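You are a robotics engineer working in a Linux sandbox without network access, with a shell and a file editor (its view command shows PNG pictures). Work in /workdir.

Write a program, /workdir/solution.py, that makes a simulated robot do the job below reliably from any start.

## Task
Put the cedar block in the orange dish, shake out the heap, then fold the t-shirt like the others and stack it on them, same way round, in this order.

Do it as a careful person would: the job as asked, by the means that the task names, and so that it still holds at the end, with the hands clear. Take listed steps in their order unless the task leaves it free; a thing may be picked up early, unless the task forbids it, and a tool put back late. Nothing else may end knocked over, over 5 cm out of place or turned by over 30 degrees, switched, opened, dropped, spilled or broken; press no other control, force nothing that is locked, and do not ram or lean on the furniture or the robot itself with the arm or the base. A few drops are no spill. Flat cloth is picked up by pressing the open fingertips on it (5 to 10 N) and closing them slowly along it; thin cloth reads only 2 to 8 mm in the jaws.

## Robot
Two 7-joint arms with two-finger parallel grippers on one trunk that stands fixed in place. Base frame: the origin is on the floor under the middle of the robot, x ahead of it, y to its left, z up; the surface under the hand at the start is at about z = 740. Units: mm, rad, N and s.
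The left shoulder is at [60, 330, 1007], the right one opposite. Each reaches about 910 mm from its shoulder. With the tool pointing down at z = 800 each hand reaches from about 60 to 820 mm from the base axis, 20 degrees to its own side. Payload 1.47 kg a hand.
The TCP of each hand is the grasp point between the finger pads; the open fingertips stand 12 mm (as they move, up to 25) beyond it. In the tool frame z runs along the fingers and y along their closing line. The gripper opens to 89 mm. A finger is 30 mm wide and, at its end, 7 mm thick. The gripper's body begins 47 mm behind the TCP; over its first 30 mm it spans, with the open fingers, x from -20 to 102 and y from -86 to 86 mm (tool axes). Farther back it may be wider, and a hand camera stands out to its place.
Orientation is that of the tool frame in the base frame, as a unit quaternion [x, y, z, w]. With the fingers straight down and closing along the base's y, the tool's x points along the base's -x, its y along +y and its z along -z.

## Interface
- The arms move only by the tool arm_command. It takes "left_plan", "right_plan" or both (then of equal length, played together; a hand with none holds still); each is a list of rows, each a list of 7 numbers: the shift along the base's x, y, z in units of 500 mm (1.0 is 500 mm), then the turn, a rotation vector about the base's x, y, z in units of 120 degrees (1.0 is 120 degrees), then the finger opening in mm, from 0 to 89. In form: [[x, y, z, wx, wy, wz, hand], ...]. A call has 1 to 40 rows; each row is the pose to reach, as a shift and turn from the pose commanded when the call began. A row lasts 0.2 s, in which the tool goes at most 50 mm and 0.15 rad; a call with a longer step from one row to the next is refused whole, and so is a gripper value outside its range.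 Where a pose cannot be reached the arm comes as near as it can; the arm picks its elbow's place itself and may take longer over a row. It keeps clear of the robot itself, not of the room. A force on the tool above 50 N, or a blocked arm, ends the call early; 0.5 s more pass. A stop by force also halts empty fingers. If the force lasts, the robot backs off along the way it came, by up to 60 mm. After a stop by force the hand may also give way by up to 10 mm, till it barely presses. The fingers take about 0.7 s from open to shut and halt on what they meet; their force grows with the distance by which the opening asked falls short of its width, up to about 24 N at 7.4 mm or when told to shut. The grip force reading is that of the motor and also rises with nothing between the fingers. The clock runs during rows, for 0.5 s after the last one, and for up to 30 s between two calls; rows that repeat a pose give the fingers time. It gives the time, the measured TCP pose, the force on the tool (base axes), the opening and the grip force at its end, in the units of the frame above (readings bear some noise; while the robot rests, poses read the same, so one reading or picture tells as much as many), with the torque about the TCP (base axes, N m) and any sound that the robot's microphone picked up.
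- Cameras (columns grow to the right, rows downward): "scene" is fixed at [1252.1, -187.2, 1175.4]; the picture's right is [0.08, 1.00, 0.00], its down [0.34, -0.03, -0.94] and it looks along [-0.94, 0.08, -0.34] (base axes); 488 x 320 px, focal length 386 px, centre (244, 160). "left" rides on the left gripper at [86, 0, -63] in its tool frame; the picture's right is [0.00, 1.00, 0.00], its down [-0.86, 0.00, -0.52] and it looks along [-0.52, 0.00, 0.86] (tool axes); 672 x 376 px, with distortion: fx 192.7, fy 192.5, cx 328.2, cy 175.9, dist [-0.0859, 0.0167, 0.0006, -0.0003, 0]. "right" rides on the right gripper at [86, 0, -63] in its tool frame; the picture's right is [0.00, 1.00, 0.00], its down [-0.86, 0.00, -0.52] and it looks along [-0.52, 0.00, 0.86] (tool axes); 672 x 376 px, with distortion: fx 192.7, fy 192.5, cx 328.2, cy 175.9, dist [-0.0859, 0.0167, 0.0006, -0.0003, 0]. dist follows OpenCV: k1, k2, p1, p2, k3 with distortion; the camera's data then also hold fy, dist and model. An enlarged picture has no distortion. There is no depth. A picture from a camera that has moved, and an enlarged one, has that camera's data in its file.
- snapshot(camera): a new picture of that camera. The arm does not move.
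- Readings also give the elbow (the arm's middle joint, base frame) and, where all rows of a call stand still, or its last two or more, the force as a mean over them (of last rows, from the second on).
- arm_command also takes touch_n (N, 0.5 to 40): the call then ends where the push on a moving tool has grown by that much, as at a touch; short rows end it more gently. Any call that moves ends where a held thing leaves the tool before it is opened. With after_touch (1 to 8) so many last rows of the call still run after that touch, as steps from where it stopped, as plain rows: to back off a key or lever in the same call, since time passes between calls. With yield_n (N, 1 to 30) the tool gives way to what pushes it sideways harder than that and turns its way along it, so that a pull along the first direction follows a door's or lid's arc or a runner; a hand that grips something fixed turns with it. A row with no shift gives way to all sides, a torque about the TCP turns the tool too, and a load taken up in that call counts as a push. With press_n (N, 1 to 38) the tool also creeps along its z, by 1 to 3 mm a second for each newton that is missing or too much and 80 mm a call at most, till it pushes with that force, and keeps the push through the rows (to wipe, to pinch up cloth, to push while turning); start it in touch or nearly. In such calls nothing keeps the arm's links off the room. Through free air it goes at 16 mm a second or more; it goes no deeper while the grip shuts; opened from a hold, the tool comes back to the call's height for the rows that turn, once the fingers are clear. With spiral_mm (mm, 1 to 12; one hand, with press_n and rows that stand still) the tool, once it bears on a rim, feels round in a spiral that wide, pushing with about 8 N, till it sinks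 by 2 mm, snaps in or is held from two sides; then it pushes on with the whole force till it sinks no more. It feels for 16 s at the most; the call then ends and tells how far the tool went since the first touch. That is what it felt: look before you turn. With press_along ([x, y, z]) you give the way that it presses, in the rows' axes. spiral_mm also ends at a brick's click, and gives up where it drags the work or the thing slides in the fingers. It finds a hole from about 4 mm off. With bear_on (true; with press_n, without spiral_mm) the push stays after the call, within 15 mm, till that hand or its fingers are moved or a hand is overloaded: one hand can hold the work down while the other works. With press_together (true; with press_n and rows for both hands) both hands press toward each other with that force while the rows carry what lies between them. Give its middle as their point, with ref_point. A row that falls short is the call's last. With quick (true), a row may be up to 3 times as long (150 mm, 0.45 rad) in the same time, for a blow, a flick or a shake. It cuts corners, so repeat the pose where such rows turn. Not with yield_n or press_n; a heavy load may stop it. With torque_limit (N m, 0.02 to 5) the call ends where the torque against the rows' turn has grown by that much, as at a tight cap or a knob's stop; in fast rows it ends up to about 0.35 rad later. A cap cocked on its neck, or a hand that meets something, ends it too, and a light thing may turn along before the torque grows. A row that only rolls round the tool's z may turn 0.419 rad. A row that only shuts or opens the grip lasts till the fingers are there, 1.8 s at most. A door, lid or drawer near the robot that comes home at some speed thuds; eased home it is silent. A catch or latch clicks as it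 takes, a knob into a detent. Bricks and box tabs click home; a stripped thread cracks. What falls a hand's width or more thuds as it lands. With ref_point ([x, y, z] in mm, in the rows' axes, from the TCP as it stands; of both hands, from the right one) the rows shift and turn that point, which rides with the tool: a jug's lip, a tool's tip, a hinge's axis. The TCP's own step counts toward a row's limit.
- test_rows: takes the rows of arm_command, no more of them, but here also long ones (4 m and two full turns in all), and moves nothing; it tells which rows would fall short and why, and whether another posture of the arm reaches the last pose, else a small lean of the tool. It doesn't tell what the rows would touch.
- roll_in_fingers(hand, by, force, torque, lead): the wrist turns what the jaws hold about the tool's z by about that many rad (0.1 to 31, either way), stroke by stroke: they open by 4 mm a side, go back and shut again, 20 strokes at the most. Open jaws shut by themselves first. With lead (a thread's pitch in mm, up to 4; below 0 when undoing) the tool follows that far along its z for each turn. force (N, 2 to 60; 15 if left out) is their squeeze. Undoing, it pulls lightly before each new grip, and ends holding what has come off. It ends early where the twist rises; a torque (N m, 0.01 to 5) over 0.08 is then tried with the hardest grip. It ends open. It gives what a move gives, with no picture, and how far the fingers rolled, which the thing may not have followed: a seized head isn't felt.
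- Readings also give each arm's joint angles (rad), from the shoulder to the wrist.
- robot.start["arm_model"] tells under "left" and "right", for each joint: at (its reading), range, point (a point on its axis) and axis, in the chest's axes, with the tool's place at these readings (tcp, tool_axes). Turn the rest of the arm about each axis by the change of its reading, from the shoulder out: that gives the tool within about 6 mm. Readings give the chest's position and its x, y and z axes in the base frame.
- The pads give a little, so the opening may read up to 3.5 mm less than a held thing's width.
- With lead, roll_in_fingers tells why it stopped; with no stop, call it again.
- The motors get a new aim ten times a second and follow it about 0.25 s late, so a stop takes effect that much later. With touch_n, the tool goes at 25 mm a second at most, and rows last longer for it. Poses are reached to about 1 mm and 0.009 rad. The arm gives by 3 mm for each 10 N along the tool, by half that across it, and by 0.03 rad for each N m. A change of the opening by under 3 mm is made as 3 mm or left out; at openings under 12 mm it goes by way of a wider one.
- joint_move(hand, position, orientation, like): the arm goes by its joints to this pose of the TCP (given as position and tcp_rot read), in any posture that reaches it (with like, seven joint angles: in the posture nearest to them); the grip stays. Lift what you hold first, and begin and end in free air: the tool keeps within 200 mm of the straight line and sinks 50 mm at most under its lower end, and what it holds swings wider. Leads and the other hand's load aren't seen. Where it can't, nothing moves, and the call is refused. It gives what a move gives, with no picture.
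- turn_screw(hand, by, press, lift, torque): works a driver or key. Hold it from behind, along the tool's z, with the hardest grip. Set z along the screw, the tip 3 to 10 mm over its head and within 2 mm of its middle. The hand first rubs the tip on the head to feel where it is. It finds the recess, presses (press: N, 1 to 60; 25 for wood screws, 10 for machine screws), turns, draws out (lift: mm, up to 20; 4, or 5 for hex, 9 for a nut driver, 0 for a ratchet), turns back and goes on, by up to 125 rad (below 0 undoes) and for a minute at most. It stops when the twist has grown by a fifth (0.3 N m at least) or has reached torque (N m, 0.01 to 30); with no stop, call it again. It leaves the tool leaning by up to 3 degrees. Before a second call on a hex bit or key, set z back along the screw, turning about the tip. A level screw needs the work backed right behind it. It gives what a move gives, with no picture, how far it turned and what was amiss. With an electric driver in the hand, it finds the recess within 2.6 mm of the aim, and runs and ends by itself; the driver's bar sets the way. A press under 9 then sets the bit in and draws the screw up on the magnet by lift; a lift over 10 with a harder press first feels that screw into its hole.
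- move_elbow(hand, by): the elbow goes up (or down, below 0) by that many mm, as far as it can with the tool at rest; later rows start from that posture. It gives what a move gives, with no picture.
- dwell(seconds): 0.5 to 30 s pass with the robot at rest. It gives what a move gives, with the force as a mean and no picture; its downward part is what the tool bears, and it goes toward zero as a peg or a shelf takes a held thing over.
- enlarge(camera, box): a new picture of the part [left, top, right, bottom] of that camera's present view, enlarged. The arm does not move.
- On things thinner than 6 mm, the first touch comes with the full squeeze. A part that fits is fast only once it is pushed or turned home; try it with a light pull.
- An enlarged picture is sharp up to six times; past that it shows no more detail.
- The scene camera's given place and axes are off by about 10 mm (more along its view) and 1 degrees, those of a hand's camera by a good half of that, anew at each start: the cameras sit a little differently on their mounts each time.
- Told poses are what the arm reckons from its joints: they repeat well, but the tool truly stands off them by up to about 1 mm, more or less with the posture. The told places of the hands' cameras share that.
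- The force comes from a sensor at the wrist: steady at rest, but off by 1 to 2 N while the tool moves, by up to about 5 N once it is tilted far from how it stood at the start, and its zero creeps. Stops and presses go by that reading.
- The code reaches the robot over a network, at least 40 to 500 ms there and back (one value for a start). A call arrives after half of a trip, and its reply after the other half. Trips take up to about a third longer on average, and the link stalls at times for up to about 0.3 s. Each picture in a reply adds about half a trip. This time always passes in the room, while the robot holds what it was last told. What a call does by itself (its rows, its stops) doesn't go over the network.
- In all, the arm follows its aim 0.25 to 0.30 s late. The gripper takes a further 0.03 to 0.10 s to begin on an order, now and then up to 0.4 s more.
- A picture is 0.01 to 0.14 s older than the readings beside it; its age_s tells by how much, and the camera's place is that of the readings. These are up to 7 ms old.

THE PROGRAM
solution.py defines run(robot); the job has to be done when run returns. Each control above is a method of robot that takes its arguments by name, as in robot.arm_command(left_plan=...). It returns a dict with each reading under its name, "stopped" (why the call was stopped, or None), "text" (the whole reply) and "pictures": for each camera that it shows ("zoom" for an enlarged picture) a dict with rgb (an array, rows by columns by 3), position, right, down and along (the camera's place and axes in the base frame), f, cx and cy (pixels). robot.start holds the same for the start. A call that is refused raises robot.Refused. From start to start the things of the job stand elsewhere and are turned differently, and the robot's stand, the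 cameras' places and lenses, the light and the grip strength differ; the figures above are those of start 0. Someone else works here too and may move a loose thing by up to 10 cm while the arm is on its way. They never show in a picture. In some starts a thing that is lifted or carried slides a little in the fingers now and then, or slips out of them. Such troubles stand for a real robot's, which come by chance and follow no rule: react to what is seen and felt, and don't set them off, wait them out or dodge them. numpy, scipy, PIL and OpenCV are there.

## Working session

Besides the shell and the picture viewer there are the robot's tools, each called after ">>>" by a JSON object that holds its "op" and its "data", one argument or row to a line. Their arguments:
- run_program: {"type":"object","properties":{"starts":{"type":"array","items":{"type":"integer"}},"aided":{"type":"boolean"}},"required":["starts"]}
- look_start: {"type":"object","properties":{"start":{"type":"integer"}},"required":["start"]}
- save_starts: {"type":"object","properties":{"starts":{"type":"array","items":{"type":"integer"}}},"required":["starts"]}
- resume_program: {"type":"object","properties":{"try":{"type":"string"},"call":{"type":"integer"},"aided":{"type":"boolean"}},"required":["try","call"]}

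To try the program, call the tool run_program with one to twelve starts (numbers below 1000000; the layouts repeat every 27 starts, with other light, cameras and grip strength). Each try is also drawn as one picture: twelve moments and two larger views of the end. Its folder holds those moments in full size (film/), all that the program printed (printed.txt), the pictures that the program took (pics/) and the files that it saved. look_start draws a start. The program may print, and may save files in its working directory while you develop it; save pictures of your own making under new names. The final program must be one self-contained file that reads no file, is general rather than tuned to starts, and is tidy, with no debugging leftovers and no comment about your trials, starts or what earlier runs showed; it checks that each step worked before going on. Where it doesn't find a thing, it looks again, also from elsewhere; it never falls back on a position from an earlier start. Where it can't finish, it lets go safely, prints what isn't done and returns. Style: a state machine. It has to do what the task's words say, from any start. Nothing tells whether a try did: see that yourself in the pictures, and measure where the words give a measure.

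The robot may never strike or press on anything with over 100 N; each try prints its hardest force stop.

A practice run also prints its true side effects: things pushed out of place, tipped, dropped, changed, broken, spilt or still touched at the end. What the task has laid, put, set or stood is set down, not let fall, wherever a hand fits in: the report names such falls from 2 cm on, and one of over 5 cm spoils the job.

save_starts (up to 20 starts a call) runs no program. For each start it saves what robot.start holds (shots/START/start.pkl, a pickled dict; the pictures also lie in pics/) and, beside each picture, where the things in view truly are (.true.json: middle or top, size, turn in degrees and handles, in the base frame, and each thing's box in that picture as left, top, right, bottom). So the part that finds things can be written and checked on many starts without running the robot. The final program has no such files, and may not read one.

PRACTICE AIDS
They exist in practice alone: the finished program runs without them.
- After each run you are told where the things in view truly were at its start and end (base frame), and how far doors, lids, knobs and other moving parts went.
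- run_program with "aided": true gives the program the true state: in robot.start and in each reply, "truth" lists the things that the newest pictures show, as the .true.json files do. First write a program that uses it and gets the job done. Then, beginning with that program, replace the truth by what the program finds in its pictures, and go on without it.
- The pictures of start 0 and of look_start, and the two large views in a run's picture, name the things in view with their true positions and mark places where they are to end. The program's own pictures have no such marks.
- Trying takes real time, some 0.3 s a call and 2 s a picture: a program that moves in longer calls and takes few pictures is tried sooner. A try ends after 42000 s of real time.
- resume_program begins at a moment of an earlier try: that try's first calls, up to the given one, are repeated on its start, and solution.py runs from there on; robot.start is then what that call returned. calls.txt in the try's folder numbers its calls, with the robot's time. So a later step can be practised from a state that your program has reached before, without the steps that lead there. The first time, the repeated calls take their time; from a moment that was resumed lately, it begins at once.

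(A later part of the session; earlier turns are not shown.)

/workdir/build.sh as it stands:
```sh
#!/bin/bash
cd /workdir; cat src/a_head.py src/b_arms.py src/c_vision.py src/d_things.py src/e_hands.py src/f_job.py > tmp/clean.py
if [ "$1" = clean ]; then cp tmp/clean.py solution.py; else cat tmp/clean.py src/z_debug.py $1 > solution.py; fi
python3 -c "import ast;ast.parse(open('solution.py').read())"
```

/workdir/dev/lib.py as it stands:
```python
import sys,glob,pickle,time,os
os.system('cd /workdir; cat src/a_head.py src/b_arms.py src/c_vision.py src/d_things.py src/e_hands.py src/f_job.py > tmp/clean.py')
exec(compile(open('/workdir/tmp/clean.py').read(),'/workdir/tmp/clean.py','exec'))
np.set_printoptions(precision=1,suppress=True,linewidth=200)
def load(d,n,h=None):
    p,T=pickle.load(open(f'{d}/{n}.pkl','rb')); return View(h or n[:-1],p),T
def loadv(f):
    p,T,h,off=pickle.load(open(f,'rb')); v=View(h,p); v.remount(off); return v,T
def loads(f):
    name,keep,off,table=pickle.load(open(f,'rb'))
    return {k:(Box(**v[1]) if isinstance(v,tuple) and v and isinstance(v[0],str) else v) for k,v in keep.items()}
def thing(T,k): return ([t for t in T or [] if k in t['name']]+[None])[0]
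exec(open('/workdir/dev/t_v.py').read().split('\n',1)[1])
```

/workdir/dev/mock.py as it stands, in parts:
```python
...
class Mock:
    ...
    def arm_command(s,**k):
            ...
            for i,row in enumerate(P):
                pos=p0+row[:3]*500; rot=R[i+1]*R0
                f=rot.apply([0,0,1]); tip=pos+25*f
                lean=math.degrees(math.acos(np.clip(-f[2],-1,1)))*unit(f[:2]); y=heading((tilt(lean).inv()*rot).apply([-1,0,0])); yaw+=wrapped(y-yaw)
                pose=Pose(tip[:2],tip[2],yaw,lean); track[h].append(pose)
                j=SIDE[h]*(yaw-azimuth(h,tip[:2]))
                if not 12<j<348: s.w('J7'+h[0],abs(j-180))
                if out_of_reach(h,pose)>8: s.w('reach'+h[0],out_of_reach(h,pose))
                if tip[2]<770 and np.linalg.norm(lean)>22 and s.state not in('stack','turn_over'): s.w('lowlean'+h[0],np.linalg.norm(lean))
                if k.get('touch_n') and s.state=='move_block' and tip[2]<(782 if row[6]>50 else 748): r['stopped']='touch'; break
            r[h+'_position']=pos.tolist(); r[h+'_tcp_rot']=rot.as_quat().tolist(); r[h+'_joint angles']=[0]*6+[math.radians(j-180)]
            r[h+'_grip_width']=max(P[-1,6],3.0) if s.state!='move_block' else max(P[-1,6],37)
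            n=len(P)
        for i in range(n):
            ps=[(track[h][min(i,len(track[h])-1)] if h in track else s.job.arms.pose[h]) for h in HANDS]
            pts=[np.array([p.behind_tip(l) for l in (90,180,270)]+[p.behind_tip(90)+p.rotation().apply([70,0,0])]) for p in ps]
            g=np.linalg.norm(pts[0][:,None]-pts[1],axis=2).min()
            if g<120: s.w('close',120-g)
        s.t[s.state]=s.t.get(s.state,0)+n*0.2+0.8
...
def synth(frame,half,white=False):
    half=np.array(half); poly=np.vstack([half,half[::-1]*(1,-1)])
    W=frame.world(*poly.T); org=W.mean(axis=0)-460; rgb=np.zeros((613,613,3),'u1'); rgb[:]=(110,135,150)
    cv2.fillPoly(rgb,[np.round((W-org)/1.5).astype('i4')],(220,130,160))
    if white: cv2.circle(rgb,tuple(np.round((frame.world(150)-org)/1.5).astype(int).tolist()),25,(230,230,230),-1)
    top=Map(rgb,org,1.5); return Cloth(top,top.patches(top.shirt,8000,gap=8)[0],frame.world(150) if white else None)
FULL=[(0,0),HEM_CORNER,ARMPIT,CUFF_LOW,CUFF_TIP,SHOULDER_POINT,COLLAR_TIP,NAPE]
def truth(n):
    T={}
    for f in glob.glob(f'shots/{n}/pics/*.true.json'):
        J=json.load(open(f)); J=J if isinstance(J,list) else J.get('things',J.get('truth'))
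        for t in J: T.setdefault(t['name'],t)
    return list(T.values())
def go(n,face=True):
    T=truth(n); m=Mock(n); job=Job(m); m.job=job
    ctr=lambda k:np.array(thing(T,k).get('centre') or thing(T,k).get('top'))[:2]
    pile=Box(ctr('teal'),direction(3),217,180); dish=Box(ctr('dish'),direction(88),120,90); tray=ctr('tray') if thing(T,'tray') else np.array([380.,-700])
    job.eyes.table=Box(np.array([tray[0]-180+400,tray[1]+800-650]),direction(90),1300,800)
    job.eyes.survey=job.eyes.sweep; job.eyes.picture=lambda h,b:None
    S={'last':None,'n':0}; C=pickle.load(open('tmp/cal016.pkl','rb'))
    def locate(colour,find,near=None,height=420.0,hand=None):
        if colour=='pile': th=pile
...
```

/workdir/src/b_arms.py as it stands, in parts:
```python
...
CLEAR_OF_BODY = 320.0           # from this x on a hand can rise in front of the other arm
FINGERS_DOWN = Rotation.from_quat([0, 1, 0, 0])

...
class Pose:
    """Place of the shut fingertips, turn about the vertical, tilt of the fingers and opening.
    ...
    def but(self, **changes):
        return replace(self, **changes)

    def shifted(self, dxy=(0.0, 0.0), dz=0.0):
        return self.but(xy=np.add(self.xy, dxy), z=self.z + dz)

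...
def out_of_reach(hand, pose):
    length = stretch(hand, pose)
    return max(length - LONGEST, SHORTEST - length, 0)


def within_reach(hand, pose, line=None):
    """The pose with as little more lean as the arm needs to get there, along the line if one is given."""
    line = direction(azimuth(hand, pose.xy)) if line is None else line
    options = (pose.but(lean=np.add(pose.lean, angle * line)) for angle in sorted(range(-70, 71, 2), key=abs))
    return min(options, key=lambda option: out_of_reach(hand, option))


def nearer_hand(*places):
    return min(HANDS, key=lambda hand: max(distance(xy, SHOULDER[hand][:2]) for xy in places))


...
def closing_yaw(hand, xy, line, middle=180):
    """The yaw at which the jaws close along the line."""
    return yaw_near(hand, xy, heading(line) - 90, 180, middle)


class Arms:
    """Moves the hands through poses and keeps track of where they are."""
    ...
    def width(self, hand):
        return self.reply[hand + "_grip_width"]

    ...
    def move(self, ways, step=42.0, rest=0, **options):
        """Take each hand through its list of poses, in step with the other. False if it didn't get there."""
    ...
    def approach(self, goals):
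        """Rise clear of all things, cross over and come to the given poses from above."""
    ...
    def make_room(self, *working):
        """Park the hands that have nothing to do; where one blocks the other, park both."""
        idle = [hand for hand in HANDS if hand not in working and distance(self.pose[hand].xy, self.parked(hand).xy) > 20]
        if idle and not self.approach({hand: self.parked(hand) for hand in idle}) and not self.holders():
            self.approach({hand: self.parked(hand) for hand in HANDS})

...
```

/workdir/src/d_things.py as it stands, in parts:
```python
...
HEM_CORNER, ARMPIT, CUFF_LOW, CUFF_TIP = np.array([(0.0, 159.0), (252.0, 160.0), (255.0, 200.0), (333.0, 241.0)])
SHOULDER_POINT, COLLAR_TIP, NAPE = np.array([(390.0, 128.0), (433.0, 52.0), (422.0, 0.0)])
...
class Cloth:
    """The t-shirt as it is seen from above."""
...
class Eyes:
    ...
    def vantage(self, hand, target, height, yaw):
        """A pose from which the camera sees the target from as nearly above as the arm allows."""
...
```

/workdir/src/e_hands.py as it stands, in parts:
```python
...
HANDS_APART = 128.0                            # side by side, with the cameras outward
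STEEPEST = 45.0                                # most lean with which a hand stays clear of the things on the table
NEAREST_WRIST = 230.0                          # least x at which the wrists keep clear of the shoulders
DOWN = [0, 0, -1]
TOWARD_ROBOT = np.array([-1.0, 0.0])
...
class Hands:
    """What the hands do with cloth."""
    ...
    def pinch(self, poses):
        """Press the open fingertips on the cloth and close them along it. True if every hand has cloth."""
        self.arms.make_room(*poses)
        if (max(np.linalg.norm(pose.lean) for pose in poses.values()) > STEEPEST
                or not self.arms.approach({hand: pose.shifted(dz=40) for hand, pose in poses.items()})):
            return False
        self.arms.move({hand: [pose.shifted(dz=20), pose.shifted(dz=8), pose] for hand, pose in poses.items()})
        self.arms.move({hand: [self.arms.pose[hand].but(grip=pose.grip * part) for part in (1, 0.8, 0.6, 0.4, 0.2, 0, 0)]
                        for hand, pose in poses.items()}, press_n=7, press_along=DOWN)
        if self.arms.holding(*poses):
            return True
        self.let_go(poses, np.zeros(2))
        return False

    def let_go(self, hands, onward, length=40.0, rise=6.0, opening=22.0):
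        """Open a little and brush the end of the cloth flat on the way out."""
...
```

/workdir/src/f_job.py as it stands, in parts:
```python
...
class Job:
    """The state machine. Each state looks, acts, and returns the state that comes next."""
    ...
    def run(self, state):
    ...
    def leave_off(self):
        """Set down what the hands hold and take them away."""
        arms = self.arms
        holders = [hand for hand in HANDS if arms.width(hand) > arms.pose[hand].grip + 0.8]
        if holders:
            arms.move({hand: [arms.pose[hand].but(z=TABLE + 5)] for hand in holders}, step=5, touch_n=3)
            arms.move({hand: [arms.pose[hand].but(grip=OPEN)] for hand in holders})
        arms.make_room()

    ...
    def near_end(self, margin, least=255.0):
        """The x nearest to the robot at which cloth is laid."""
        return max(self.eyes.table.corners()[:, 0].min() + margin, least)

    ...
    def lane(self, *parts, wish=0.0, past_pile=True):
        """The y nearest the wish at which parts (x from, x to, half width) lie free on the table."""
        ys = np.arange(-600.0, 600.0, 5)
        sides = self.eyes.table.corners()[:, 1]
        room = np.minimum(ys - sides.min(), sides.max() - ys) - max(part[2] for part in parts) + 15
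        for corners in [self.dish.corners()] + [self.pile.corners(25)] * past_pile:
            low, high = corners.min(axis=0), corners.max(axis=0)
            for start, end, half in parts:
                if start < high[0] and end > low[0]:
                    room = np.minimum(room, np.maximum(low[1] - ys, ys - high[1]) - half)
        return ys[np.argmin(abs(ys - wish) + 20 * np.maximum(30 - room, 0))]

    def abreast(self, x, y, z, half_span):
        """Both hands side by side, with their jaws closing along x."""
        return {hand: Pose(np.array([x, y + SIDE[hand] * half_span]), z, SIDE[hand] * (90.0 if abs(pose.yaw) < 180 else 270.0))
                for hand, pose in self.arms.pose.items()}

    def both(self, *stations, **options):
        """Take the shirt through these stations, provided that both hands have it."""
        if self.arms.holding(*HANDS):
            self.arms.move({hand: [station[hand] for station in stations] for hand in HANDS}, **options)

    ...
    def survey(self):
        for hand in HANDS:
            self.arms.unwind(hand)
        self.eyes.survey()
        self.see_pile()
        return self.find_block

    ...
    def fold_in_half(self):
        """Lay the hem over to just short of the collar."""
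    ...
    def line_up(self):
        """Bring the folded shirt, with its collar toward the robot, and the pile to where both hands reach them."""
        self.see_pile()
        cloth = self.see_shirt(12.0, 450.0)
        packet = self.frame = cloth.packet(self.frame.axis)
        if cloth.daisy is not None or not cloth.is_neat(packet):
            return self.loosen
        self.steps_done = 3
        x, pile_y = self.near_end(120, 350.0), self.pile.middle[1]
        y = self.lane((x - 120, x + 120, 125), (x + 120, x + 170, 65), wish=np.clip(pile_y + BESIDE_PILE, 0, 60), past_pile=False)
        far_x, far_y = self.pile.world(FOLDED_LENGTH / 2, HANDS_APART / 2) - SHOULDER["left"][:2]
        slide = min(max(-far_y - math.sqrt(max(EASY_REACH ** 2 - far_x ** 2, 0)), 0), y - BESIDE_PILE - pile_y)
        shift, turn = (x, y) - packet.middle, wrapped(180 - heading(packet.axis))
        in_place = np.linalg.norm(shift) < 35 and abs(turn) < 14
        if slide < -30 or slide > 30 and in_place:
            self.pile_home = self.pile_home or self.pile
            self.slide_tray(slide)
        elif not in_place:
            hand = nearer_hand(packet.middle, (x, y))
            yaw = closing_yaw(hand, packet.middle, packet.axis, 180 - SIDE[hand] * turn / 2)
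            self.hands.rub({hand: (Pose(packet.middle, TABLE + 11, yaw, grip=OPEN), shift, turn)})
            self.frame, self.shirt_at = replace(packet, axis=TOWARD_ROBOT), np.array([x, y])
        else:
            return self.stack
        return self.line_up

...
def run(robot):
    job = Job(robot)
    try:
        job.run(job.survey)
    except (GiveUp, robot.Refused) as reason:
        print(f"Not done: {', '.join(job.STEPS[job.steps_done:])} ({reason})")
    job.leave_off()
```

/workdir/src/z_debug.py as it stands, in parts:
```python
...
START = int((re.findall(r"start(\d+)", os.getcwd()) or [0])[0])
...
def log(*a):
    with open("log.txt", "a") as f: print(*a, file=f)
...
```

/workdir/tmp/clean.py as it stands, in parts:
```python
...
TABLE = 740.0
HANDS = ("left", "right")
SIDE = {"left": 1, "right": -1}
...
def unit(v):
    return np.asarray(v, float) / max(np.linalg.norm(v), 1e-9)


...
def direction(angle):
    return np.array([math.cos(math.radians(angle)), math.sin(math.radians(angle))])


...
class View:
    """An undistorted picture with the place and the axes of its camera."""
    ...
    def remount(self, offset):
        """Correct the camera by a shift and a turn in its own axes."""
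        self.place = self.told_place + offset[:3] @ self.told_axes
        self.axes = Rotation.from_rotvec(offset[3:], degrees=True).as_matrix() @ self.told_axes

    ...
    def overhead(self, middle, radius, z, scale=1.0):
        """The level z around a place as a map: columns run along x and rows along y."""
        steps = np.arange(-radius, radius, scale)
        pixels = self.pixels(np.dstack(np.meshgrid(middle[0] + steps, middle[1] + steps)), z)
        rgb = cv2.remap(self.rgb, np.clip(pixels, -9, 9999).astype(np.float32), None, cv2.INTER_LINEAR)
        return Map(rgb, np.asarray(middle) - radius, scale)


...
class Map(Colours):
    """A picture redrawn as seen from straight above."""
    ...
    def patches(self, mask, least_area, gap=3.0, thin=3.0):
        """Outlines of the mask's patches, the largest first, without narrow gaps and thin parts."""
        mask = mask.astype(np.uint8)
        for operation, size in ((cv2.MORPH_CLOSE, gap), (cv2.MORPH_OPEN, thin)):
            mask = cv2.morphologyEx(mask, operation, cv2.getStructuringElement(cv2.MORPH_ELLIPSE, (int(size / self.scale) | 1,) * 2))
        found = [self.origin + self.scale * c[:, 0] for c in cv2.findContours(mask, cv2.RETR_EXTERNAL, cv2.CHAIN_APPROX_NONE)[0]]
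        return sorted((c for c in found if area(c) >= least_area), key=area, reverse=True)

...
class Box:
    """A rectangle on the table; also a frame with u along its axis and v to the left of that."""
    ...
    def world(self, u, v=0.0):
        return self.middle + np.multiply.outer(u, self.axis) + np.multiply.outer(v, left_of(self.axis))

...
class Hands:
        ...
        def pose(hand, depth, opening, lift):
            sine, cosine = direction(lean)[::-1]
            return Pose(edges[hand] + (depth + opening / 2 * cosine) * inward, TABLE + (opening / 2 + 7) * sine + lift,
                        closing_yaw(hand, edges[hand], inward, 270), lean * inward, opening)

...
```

```bash
cd /workdir; python3 - <<'EOF'
p='src/f_job.py'; s=open(p).read()
s=s.replace('''        arms = self.arms
        holders = [hand for hand in HANDS if arms.width(hand) > arms.pose[hand].grip + 0.8]
''','''        arms, holders = self.arms, self.arms.holders()
''')
open(p,'w').write(s)
p='dev/mock.py'; s=open(p).read()
a=s.index('def go(n'); 
s=s[:a]+'''def synth2(frame,left,right,white=False):
    poly=np.vstack([left,np.array(right)[::-1]*(1,-1)])
    W=frame.world(*poly.T); org=W.mean(axis=0)-460; rgb=np.zeros((613,613,3),'u1'); rgb[:]=(110,135,150)
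    cv2.fillPoly(rgb,[np.round((W-org)/1.5).astype('i4')],(220,130,160))
    top=Map(rgb,org,1.5); return Cloth(top,top.patches(top.shirt,8000,gap=8)[0],None)
HALF1=[(0,0),(0,91),(60,100),(245,160),(245,198),(318,245),SHOULDER_POINT,COLLAR_TIP,NAPE]
HALF2=[(0,0),(0,91),(408,93),COLLAR_TIP,NAPE]
PACK=[(-112,0),(-112,92),(87,94),(112,52),(101,0)]
def go(n,face=True,script=None):
    T=truth(n); m=Mock(n); job=Job(m); m.job=job
    ctr=lambda k:np.array(thing(T,k).get('centre') or thing(T,k).get('top'))[:2]
    pile=Box(ctr('teal'),direction(thing(T,'teal')['yaw']+90),217,180); dish=Box(ctr('dish'),direction(thing(T,'dish')['yaw']),120,90); tray=ctr('teal')
    job.eyes.table=Box(np.array([min(175+50*round((tray[0]-345)/50),325)+400,tray[1]+830-650]),direction(90),1300,800)
    job.eyes.survey=job.eyes.sweep; job.eyes.picture=lambda h,b:None
    S={'last':None,'n':0}; C=pickle.load(open('tmp/cal016.pkl','rb'))
    def locate(colour,find,near=None,height=420.0,hand=None):
        if colour=='pile': th=job.pile or pile
        elif colour=='dish': th=dish
        elif colour=='block': th=(Box(dish.middle,dish.axis,70,38),743) if S['last']=='move_block' else (Box(ctr('block'),direction(thing(T,'block')['yaw']),70,38),786)
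        else:
            L=S['last']
            if m.state=='take_heap':
                k=n if n in C else 0
                p,TT=pickle.load(open(f'runs/016_start{k}/heap.pkl','rb')); v=View('left',p); v.remount(C[k]['left'])
                c=lambda TT:np.array(thing(TT,'pink').get('centre') or thing(TT,'pink').get('top'))[:2]
                sh=c(T)-c(truth(k)); v.place=v.place+np.r_[sh,0]; top=v.overhead(c(T),460,742,1.5); o=top.patches(top.shirt,8000,gap=8)[0]
                if L=='take_heap':
                    mv=job.shirt_at-Cloth(top,o).middle; mv=mv+40*unit(mv); o=o+mv; top.origin=top.origin+mv; m.warn['drag']=mv.round().tolist()
                th=Cloth(top,o)
            elif m.state=='judge_shirt' and L=='shake_out': th=synth(Box(job.shirt_at+(150,0),direction(175)),[(0,0),HEM_CORNER,(200,170),(280,245),(300,0)],face)
            elif m.state=='judge_shirt': m.warn['lane']=job.shirt_at[1]; th=synth(Box(job.shirt_at-(220,0),direction(2)),[(0,0),HEM_CORNER,ARMPIT,(258,188),(345,200),(345,165),SHOULDER_POINT,COLLAR_TIP,NAPE])
            elif m.state=='spread_sleeves': th=synth(job.frame,FULL)
            elif m.state=='fold_sides':
                S['n']+=1; th=synth2(job.frame,*[(FULL,HALF1),(FULL,HALF2),(HALF1,HALF2),(HALF2,HALF2)][min(S['n']-1,3)])
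            elif m.state in('line_up','loosen'): th=synth(Box(job.shirt_at,job.frame.axis if job.frame.axis[0]>0 else direction(172)),PACK)
            elif m.state=='tidy': th=synth(Box(job.pile.world(*[(15,0),(0,14),(-16,0),(0,0)][min(job.repeats,3)]),job.pile.axis),PACK,True)
            else: th=synth(Box(job.shirt_at,job.pile.axis),PACK,True)
        at=th[0].middle if isinstance(th,tuple) else th.middle
        looking=hand or nearer_hand(at); job.arms.make_room(looking); job.arms.approach({looking:job.eyes.vantage(looking,at,height,180)})
        return th
    job.eyes.locate=locate
    st=job.survey; seq=[]
    while st and len(seq)<40:
        S['last']=m.state; m.state=st.__name__; seq.append(m.state); nx=st(); job.repeats=job.repeats+1 if nx==st else 0; st=nx
        if m.state=='stack': m.warn['at']=(job.frame.middle.round().tolist(),job.pile.middle.round().tolist(),round(job.pile.middle[1]-pile.middle[1]))
    job.leave_off()
    print(n,len(seq),m.calls,str(m.warn).replace('np.float64','').replace("'",""))
    return m,seq
if __name__=='__main__':
    for n in ([int(a) for a in sys.argv[1:]] or range(27)):
        try:
            m,seq=go(n%27)
        except Exception as e:
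            import traceback; print(n,traceback.format_exc()[-700:])
    print(seq,{k:round(v) for k,v in m.t.items()})
'''
s=s.replace("not in('stack','turn_over')","not in('stack','fold_sides')")
s=s.replace("            r[h+'_position']=pos.tolist()","                if k.get('touch_n') and s.state in('line_up','return_tray') and tip[2]<728: r['stopped']='touch'; break\n            r[h+'_position']=pos.tolist()")
open(p,'w').write(s)
EOF
time python3 dev/mock.py
```

```text
0 27 148 {survey:J7r: 171, lane: (0.0), at: ([354.0, -1.0], [354.0, -367.0], 124)}
1 25 134 {lane: (80.0), stack:J7l: 175, at: ([350.0, -0.0], [404.0, -336.0], 0)}
2 26 141 {drag: [-90.0, -43.0], lane: (70.0), at: ([395.0, -0.0], [467.0, -330.0], 0)}
3 25 135 {survey:J7r: 176, lane: (0.0), stack:J7l: 169, at: ([350.0, -0.0], [333.0, -358.0], 0)}
4 28 154 {drag: [-135.0, -37.0], lane: (60.0), at: ([449.0, -1.0], [499.0, -269.0], 65)}
5 25 134 {lane: (30.0), at: ([350.0, -0.0], [349.0, -370.0], 0)}
6 27 148 {survey:J7r: 170, lane: (5.0), at: ([354.0, -1.0], [399.0, -333.0], 73)}
7 25 134 {lane: (70.0), at: ([350.0, -0.0], [415.0, -331.0], 0)}
8 27 144 {lane: (-60.0), at: ([399.0, -1.0], [450.0, -292.0], 334)}
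9 28 154 {drag: [-159.0, -15.0], lane: (40.0), at: ([449.0, -1.0], [504.0, -308.0], 72)}
10 27 144 {lane: (-50.0), at: ([354.0, -1.0], [401.0, -335.0], 282)}
11 26 139 {drag: [-94.0, -58.0], lane: (130.0), at: ([395.0, -0.0], [450.0, -279.0], 0)}
12 27 147 {lane: (0.0), at: ([354.0, -1.0], [419.0, -349.0], 97)}
13 27 147 {lane: (0.0), stack:J7l: 174, at: ([354.0, -1.0], [362.0, -402.0], 31), tidy:J7l: 169}
14 26 140 {drag: [-153.0, -129.0], take_heap:lowleanr: 24, lay_flat:reachr: 19, lane: (180.0), fold_in_half:lowleanr: 38, at: ([445.0, 30.0], [500.0, -234.0], 0)}
15 27 143 {lane: (-115.0), stack:J7l: 170, at: ([354.0, -1.0], [399.0, -377.0], 306)}
16 26 141 {drag: [-57.0, -40.0], lane: (25.0), at: ([350.0, -0.0], [408.0, -376.0], 0)}
17 27 147 {lane: (0.0), at: ([399.0, -1.0], [465.0, -305.0], 94)}
18 25 134 {lane: (35.0), at: ([395.0, -0.0], [433.0, -361.0], 0)}
19 25 135 {lane: (25.0), at: ([350.0, -0.0], [407.0, -374.0], 0)}
20 27 148 {take_heap:lowleanr: 26, lane: (30.0), at: ([399.0, -1.0], [469.0, -310.0], 60)}
21 27 147 {survey:J7r: 174, lane: (0.0), at: ([399.0, -1.0], [436.0, -327.0], 126)}
22 28 159 {drag: [-160.0, -300.0], lay_flat:reachr: 22, lane: (345.0), fold_in_half:lowleanr: 56, fold_in_half:reachr: 9, at: ([350.0, 165.0], [335.0, -100.0], -84)}
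23 27 148 {survey:J7r: 179, lane: (0.0), at: ([354.0, -1.0], [399.0, -369.0], 83)}
24 28 149 {drag: [-126.0, 33.0], lane: (-170.0), at: ([399.0, -51.0], [441.0, -317.0], 421)}
25 25 134 {lane: (0.0), at: ([350.0, -0.0], [346.0, -353.0], 0)}
26 26 140 {drag: [-108.0, -90.0], lay_flat:reachr: 19, lane: (180.0), fold_in_half:lowleanr: 38, at: ([445.0, 25.0], [499.0, -238.0], 0)}
['survey', 'find_block', 'move_block', 'find_block', 'take_heap', 'take_heap', 'shake_out', 'judge_shirt', 'lay_flat', 'judge_shirt', 'spread_sleeves', 'spread_sleeves', 'fold_sides', 'fold_sides', 'fold_sides', 'fold_sides', 'fold_sides', 'fold_in_half', 'line_up', 'line_up', 'stack', 'tidy', 'tidy', 'tidy', 'tidy', 'return_tray'] {'survey': 27, 'find_block': 10, 'move_block': 14, 'take_heap': 26, 'shake_out': 17, 'judge_shirt': 10, 'lay_flat': 20, 'spread_sleeves': 13, 'fold_sides': 55, 'fold_in_half': 15, 'line_up': 32, 'stack': 20, 'tidy': 31, 'return_tray': 2}
real	1m31.770s
user	1m30.667s
sys	0m0.505s
```

```bash
cd /workdir; for s in 80 68 63; do echo $s; grep -A9 "== fold_in_half" runs/019_start$s/log.txt | cut -c1-260; done; grep -B1 -A12 "== lay_flat" runs/019_start76/log.txt | cut -c1-300; cat dev/pk.py
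```

```text
80
== fold_in_half t=254.1 R3354 calls=117
  t=257.5 R3362 l[364,233,900,269,0,0,40] w39.5 F[0,0,0] J[-0.3,-0.6,0.6] r[359,104,899,-272,0,0,40] w40.3 F[0,0,-1] J[-1.1,-0.7,1.8] 
  t=259.1 R3366 l[364,232,783,269,0,0,40] w39.5 F[0,0,0] J[-0.3,-0.2,0.7] r[361,105,783,-271,0,0,40] w40.3 F[-1,0,0] J[-1.2,-0.8,2.0] 
  t=260.6 R3385 l[365,233,743,269,0,0,40] w39.5 F[0,1,2] J[-0.4,-0.1,0.7] r[361,105,745,-271,0,0,40] w40.3 F[0,0,3] J[-1.2,-0.9,2.1] 
  t=273.1 R3852 l[366,232,743,269,0,0,0] w2.7 F[-1,0,7] J[-0.4,-0.0,0.7] r[362,105,743,-271,0,0,0] w3.0 F[0,-1,7] J[-1.3,-0.9,2.1] 
  t=277.5 R3976 l[715,231,763,269,0,0,0] w2.7 F[0,0,0] J[-0.2,0.9,0.5] r[712,103,762,-271,17,11,0] w2.7 F[1,1,1] J[-2.1,-1.3,2.2] 
  t=279.6 R4037 l[764,231,809,269,4,-1,22] w21.7 F[0,0,0] J[-0.1,1.0,0.4] r[760,101,806,-271,25,16,22] w22.0 F[1,2,0] J[-2.2,-1.3,2.3] 
  t=281.8 R4047 l[766,300,879,269,6,-1,22] w21.7 F[0,0,0] J[-0.2,0.9,0.5] r[757,32,876,-271,25,16,22] w22.0 F[1,2,1] J[-2.1,-1.0,2.2] 
== turn_over t=281.8 R4047 calls=124
  t=285.3 R4057 l[301,539,1129,200,0,0,89] w88.9 F[0,0,0] J[-0.9,-0.5,0.1] 
68
== fold_in_half t=251.1 R3726 calls=125
  t=254.5 R3737 l[421,153,900,280,0,0,40] w39.5 F[0,0,0] J[-0.2,-0.2,0.6] r[428,24,900,-259,0,0,40] w39.5 F[-1,0,0] J[-0.3,0.4,1.1] 
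  t=255.8 R3746 l[422,152,784,280,0,0,40] w39.5 F[0,0,0] J[-0.2,0.1,0.7] r[429,24,783,-260,0,0,40] w39.5 F[0,0,0] J[-0.1,0.6,0.9] 
  t=257.1 R3771 l[421,152,744,281,0,0,40] w39.5 F[0,0,2] J[-0.2,0.2,0.6] r[429,24,744,-260,0,0,40] w39.5 F[-1,-1,3] J[-0.0,0.6,0.8] 
  t=260.2 R3877 l[423,152,743,280,1,0,0] w3.8 F[0,0,7] J[-0.2,0.2,0.6] r[431,26,744,-260,1,0,0] w2.8 F[0,0,7] J[-0.0,0.6,0.8] 
  t=264.4 R4010 l[743,216,762,281,0,0,0] w3.8 F[0,0,0] J[-0.0,1.1,0.4] r[765,86,762,-260,25,15,0] w2.8 F[0,0,1] J[0.2,1.3,0.7] 
  t=266.6 R4077 l[790,225,807,280,9,-1,22] w22.0 F[0,0,0] J[-0.0,1.0,0.4] r[814,95,807,-260,37,22,22] w22.0 F[0,0,0] J[0.2,1.3,0.6] 
  t=268.5 R4082 l[778,294,880,280,9,-1,22] w22.0 F[0,0,0] J[-0.2,0.9,0.5] r[827,24,879,-260,37,22,22] w22.0 F[0,0,0] J[0.0,1.1,0.7] 
== turn_over t=268.5 R4082 calls=132
  t=271.9 R4092 l[300,539,1127,200,0,0,89] w88.5 F[0,0,0] J[-0.9,-0.5,0.1] 
63
== fold_in_half t=290.1 R3714 calls=129
  t=293.2 R3724 l[373,80,898,269,0,0,40] w40.0 F[0,0,0] J[0.5,-0.2,0.1] r[375,-48,900,-271,0,0,40] w39.5 F[0,0,0] J[0.1,-0.1,0.6] 
  t=295.1 R3728 l[372,79,784,269,0,0,40] w40.0 F[0,0,0] J[0.5,0.1,0.2] r[373,-48,783,-270,0,0,40] w39.5 F[0,0,0] J[0.1,0.1,0.6] 
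  t=297.3 R3768 l[373,80,743,270,0,0,40] w40.3 F[0,0,2] J[0.5,0.2,0.1] r[375,-48,744,-271,0,0,40] w39.5 F[-1,0,3] J[0.2,0.3,0.5] 
  t=305.6 R4023 l[375,79,743,269,0,0,0] w2.3 F[0,-1,6] J[0.5,0.2,0.1] r[377,-46,744,-271,0,0,0] w2.9 F[0,0,7] J[0.2,0.3,0.5] 
  t=310.5 R4169 l[728,79,763,269,3,-1,0] w2.3 F[-1,0,0] J[0.3,1.0,0.0] r[727,-52,763,-271,5,2,0] w2.9 F[-1,0,1] J[0.2,1.1,0.3] 
  t=313.3 R4231 l[777,78,807,269,13,-4,22] w21.6 F[-1,0,0] J[0.3,1.0,0.0] r[776,-54,807,-271,14,6,22] w21.6 F[0,0,0] J[0.2,1.0,0.4] 
  t=315.3 R4237 l[777,147,879,269,13,-4,22] w21.6 F[-1,1,0] J[0.2,0.8,0.0] r[776,-124,879,-271,14,6,22] w21.6 F[-1,0,0] J[0.0,0.9,0.4] 
== turn_over t=315.3 R4237 calls=136
  t=318.8 R4246 l[300,540,1129,200,0,0,89] w88.9 F[0,0,0] J[-0.2,-0.5,-0.4] 
  view v29_judge_shirt left {'own_corners': [[526.0, 196.0, 742.0], [524.0, 515.0, 752.0], [229.0, 601.0, 751.0], [213.0, 138.0, 741.0]], 'neck': [302.0, 369.0, 742.0], 'lies_open': 0.75, 'top_z': 772.0}
== lay_flat t=157.2 R1590 calls=74
  t=161.9 R1603 l[521,496,899,90,0,0,40] w40.0 F[0,0,0] J[-0.9,0.1,0.6] r[524,221,900,-90,3,9,40] w40.3 F[0,0,0] J[0.9,0.8,-0.2] 
  t=164.2 R1610 l[521,496,784,90,0,0,40] w40.0 F[0,0,0] J[-0.9,0.4,0.6] r[522,222,785,-90,0,6,40] w40.3 F[0,0,0] J[1.0,1.0,-0.2] 
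  t=166.5 R1652 l[521,496,743,90,0,0,40] w40.0 F[0,0,0] J[-0.9,0.4,0.5] r[523,222,743,-90,0,6,40] w40.3 F[0,0,0] J[0.9,1.1,-0.2] 
  t=170.4 R1784 l[522,497,742,90,0,0,0] w3.6 F[-2,0,7] J[-0.9,0.5,0.5] r[523,223,743,-90,0,6,0] w2.3 F[-1,0,7] J[0.9,1.1,-0.2] 
  t=174.1 R1882 l[595,508,1212,90,13,4,0] w3.1 F[0,0,0] J[-0.8,0.3,0.6] r[594,238,1209,-90,34,36,0] w2.3 F[0,0,0] J[1.0,0.5,-0.3] 
  t=176.8 R1945 l[594,509,1209,90,13,4,0] w3.1 F[0,0,0] J[-0.9,0.3,0.8] r[595,238,1206,-90,34,36,0] w2.3 F[0,0,0] J[1.0,0.5,-0.3] 
  t=183.4 R2115 l[265,511,747,90,0,0,0] w3.1 F[1,0,3] J[-1.1,-0.2,0.5] r[263,240,749,-90,0,0,0] w2.3 F[0,0,0] J[1.4,0.7,-0.2] 
  t=187.2 R2180 l[217,510,793,90,0,0,22] w22.4 F[0,0,0] J[-0.7,-0.6,-0.3] r[215,240,794,-90,0,0,22] w22.4 F[0,0,0] J[1.5,0.6,-0.2] 
== judge_shirt t=187.2 R2180 calls=82
  t=188.3 R2183 r[216,240,797,-90,0,0,89] w22.4 F[0,0,0] J[1.5,0.6,-0.2]  right hand out of reach, approached as far as the arm can: row 1 (row 1: the arm would meet the other arm; short by 104.0 mm and 0.0 rad)
  t=189.9 R2187 r[216,240,797,-90,0,0,89] w88.9 F[0,0,0] J[1.5,0.6,-0.2]  right hand out of reach, approached as far as the arm can: row 1 (row 1: the arm would meet the other arm; short by 103.0 mm and 0.0 rad)
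  t=192.6 R2193 l[393,376,1193,180,14,0,89] w88.9 F[0,0,0] J[-0.6,-0.6,0.3] 
exec(open('/workdir/dev/seq.py').read().split("if __name__")[0])
run=sys.argv[1]; ims=[]; pat=os.environ.get('PAT','turn,stack').split(','); N=int(os.environ.get('N',2))
for s in sys.argv[2:]:
    k=0
    for n,v,T in shirt_views(f'runs/{run}_start{s}'):
        if not any(p in n for p in pat) or centre(v) is None or k>=N: continue
        c=Cloth.find(v,centre(v),752); b=Box.around(c.outline); k+=1
        ims.append(show(v.overhead(b.middle,150,752,0.8),txt=f"{s} {n[:8]} {b.length:.0f}x{b.width:.0f} z{thing(T,'pink')['top_z'] if T else 0:.0f}"))
tiles(ims,int(os.environ.get('COLS',5)))
```

```bash
cd /workdir; python3 dev/pk.py 019 54 57 63 67 68 69 78 80 58 62
```

```text
(no output)
```

View /workdir/tmp/m.png

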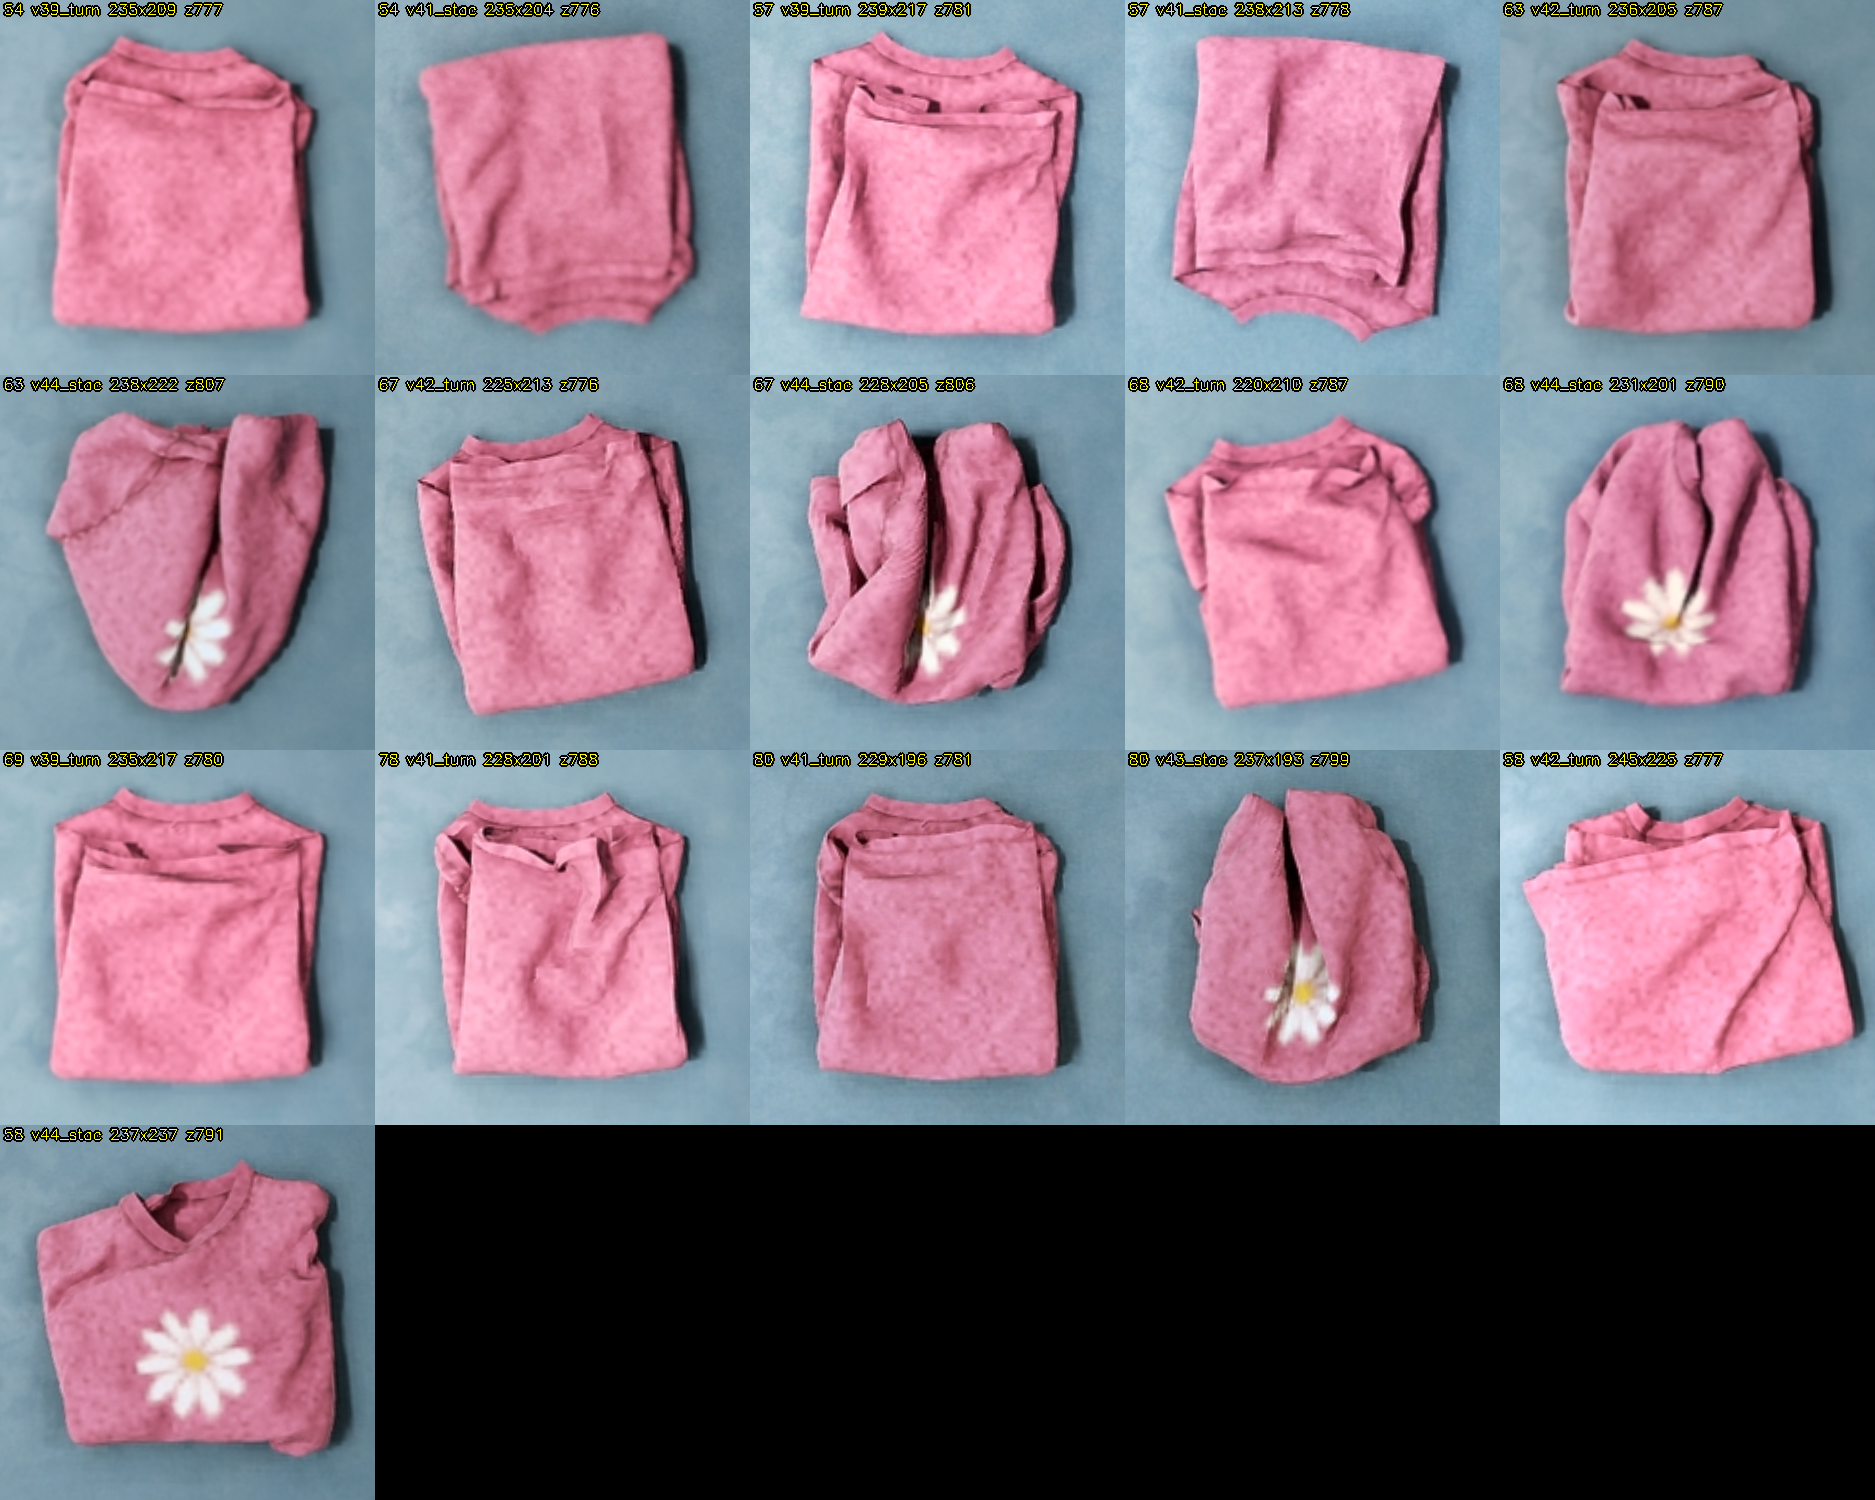

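```bash
cd /workdir; python3 - <<'EOF'
p='src/b_arms.py'; s=open(p).read()
s=s.replace('''    options = (pose.but(lean=np.add(pose.lean, angle * line)) for angle in sorted(range(-70, 71, 2), key=abs))
    return min(options, key=lambda option: out_of_reach(hand, option))
''','''    options = (pose.but(lean=np.add(pose.lean, angle * line)) for angle in sorted(range(-70, 71, 2), key=abs))
    return min((option for option in options if pose.z > TABLE + 90 or np.linalg.norm(option.lean) <= STEEPEST),
               key=lambda option: out_of_reach(hand, option), default=pose)
''')
s=s.replace('''FINGERS_DOWN =''','''STEEPEST = 43.0                 # most lean with which a low hand stays clear of the table
FINGERS_DOWN =''')
open(p,'w').write(s)
p='src/e_hands.py'; s=open(p).read()
s=s.replace('''STEEPEST = 45.0                                # most lean with which a hand stays clear of the things on the table
''','')
s=s.replace('''        if (max(np.linalg.norm(pose.lean) for pose in poses.values()) > STEEPEST
''','''        if (any(out_of_reach(hand, within_reach(hand, pose)) > 10 for hand, pose in poses.items())
''')
open(p,'w').write(s)
p='src/f_job.py'; s=open(p).read()
s=s.replace("- max(part[2] for part in parts) + 15","- max(part[2] for part in parts)").replace("np.maximum(30 - room, 0)","np.maximum(15 - room, 0)").replace("(x + 120, x + 170, 65)","(x + 120, x + 170, 80)")
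open(p,'w').write(s)
EOF
cat > dev/v4.py <<'EOF'
def synth(frame, half, white=False):
    half = np.array(half); poly = np.vstack([half, half[::-1] * (1, -1)])
    W = frame.world(*poly.T); org = W.mean(axis=0) - 460; rgb = np.zeros((613, 613, 3), 'u1'); rgb[:] = (110, 135, 150)
    cv2.fillPoly(rgb, [np.round((W - org) / 1.5).astype('i4')], (220, 130, 160))
    top = Map(rgb, org, 1.5); return Cloth(top, top.patches(top.shirt, 8000, gap=8)[0], frame.world(0) if white else None)
PACK = [(-112, 0), (-112, 92), (87, 94), (112, 52), (101, 0)]
def resume(job):
    arms = job.arms
    Arms.holders = lambda s: [h for h in HANDS if s.pose[h].grip == 0]
    job.survey(); job.dish = job.eyes.locate("dish", find_dish, None, 380.0)
    def see(thickness=3.0, height=560.0, hand=None):
        looking = hand or nearer_hand(job.shirt_at); arms.make_room(looking); arms.approach({looking: job.eyes.vantage(looking, job.shirt_at, height, 180)})
        n = STATE["name"]
        if n == "line_up": job.cloth = synth(Box(job.shirt_at, job.frame.axis if job.frame.axis[0] > 0 else direction(174)), PACK)
        elif n == "tidy": job.cloth = synth(Box(job.pile.world(*[(15, 0), (0, 0)][min(job.repeats, 1)]), job.pile.axis), PACK, True)
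        else: job.cloth = synth(Box(job.shirt_at, job.pile.axis), PACK, True)
        return job.cloth
    job.see_shirt = see
    x = job.near_end(30); y = job.lane((x + 230, x + 400, 245), (x, x + 500, 175)); log("lane", x, y)
    job.frame = Box(np.array([x, y]), direction(0)); job.shirt_at = job.frame.world(320)
    if START % 27 == 22:
        arms.approach({h: Pose(np.array([x + 360, y + SIDE[h] * 138]), 1215.0, 90.0 * SIDE[h]) for h in HANDS})
        job.both(*(job.abreast(x + dx, y, z, 138) for dx, z in ((285, 995), (75, 800), (29, 750))))
        job.hands.let_go(HANDS, TOWARD_ROBOT); see()
        job.cloth = synth(job.frame, [(0, 0), (0, 91), (408, 93), COLLAR_TIP, NAPE]); job.fold_in_half()
    rub0 = Hands.rub
    def rub(self, strokes):
        if STATE["name"] == "tidy": return rub0(self, {h: (p.shifted(dz=-3), s * 0.2, t) for h, (p, s, t) in strokes.items()})
        for h, (p, s, t) in strokes.items():
            p = p.shifted(dz=130); arms.make_room(h); arms.approach({h: p}); arms.move({h: [p.but(xy=p.xy + s, yaw=p.yaw + t)]}, step=14)
    Hands.rub = rub
    if START % 27 in (8, 10, 15, 24):
        Hands.scoop = lambda self, edges, inward: arms.approach({h: Pose(e + 22 * inward, 880.0, closing_yaw(h, e, inward, 270), 33 * inward) for h, e in edges.items()})
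    job.run(job.line_up); job.leave_off()
EOF
python3 dev/mock.py 22 14 24 9; ./build.sh dev/v4.py
```

```text
22 28 159 {drag: [-160.0, -300.0], lay_flat:reachr: 13, lane: (330.0), fold_in_half:lowleanr: 42, fold_in_half:reachr: 19, at: ([350.0, 165.0], [335.0, -100.0], -84)}
14 26 140 {drag: [-153.0, -129.0], take_heap:lowleanr: 24, lay_flat:reachr: 14, lane: (165.0), fold_in_half:lowleanr: 38, at: ([445.0, 30.0], [500.0, -234.0], 0)}
24 28 149 {drag: [-126.0, 33.0], lane: (-170.0), at: ([399.0, -51.0], [441.0, -317.0], 421)}
9 28 154 {drag: [-159.0, -15.0], lane: (25.0), at: ([449.0, -1.0], [504.0, -308.0], 72)}
['survey', 'find_block', 'move_block', 'find_block', 'take_heap', 'take_heap', 'shake_out', 'judge_shirt', 'lay_flat', 'judge_shirt', 'spread_sleeves', 'spread_sleeves', 'fold_sides', 'fold_sides', 'fold_sides', 'fold_sides', 'fold_sides', 'fold_in_half', 'line_up', 'line_up', 'line_up', 'stack', 'tidy', 'tidy', 'tidy', 'tidy', 'return_tray', 'return_tray'] {'survey': 27, 'find_block': 10, 'move_block': 15, 'take_heap': 26, 'shake_out': 18, 'judge_shirt': 10, 'lay_flat': 20, 'spread_sleeves': 13, 'fold_sides': 60, 'fold_in_half': 15, 'line_up': 44, 'stack': 20, 'tidy': 31, 'return_tray': 15}
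```

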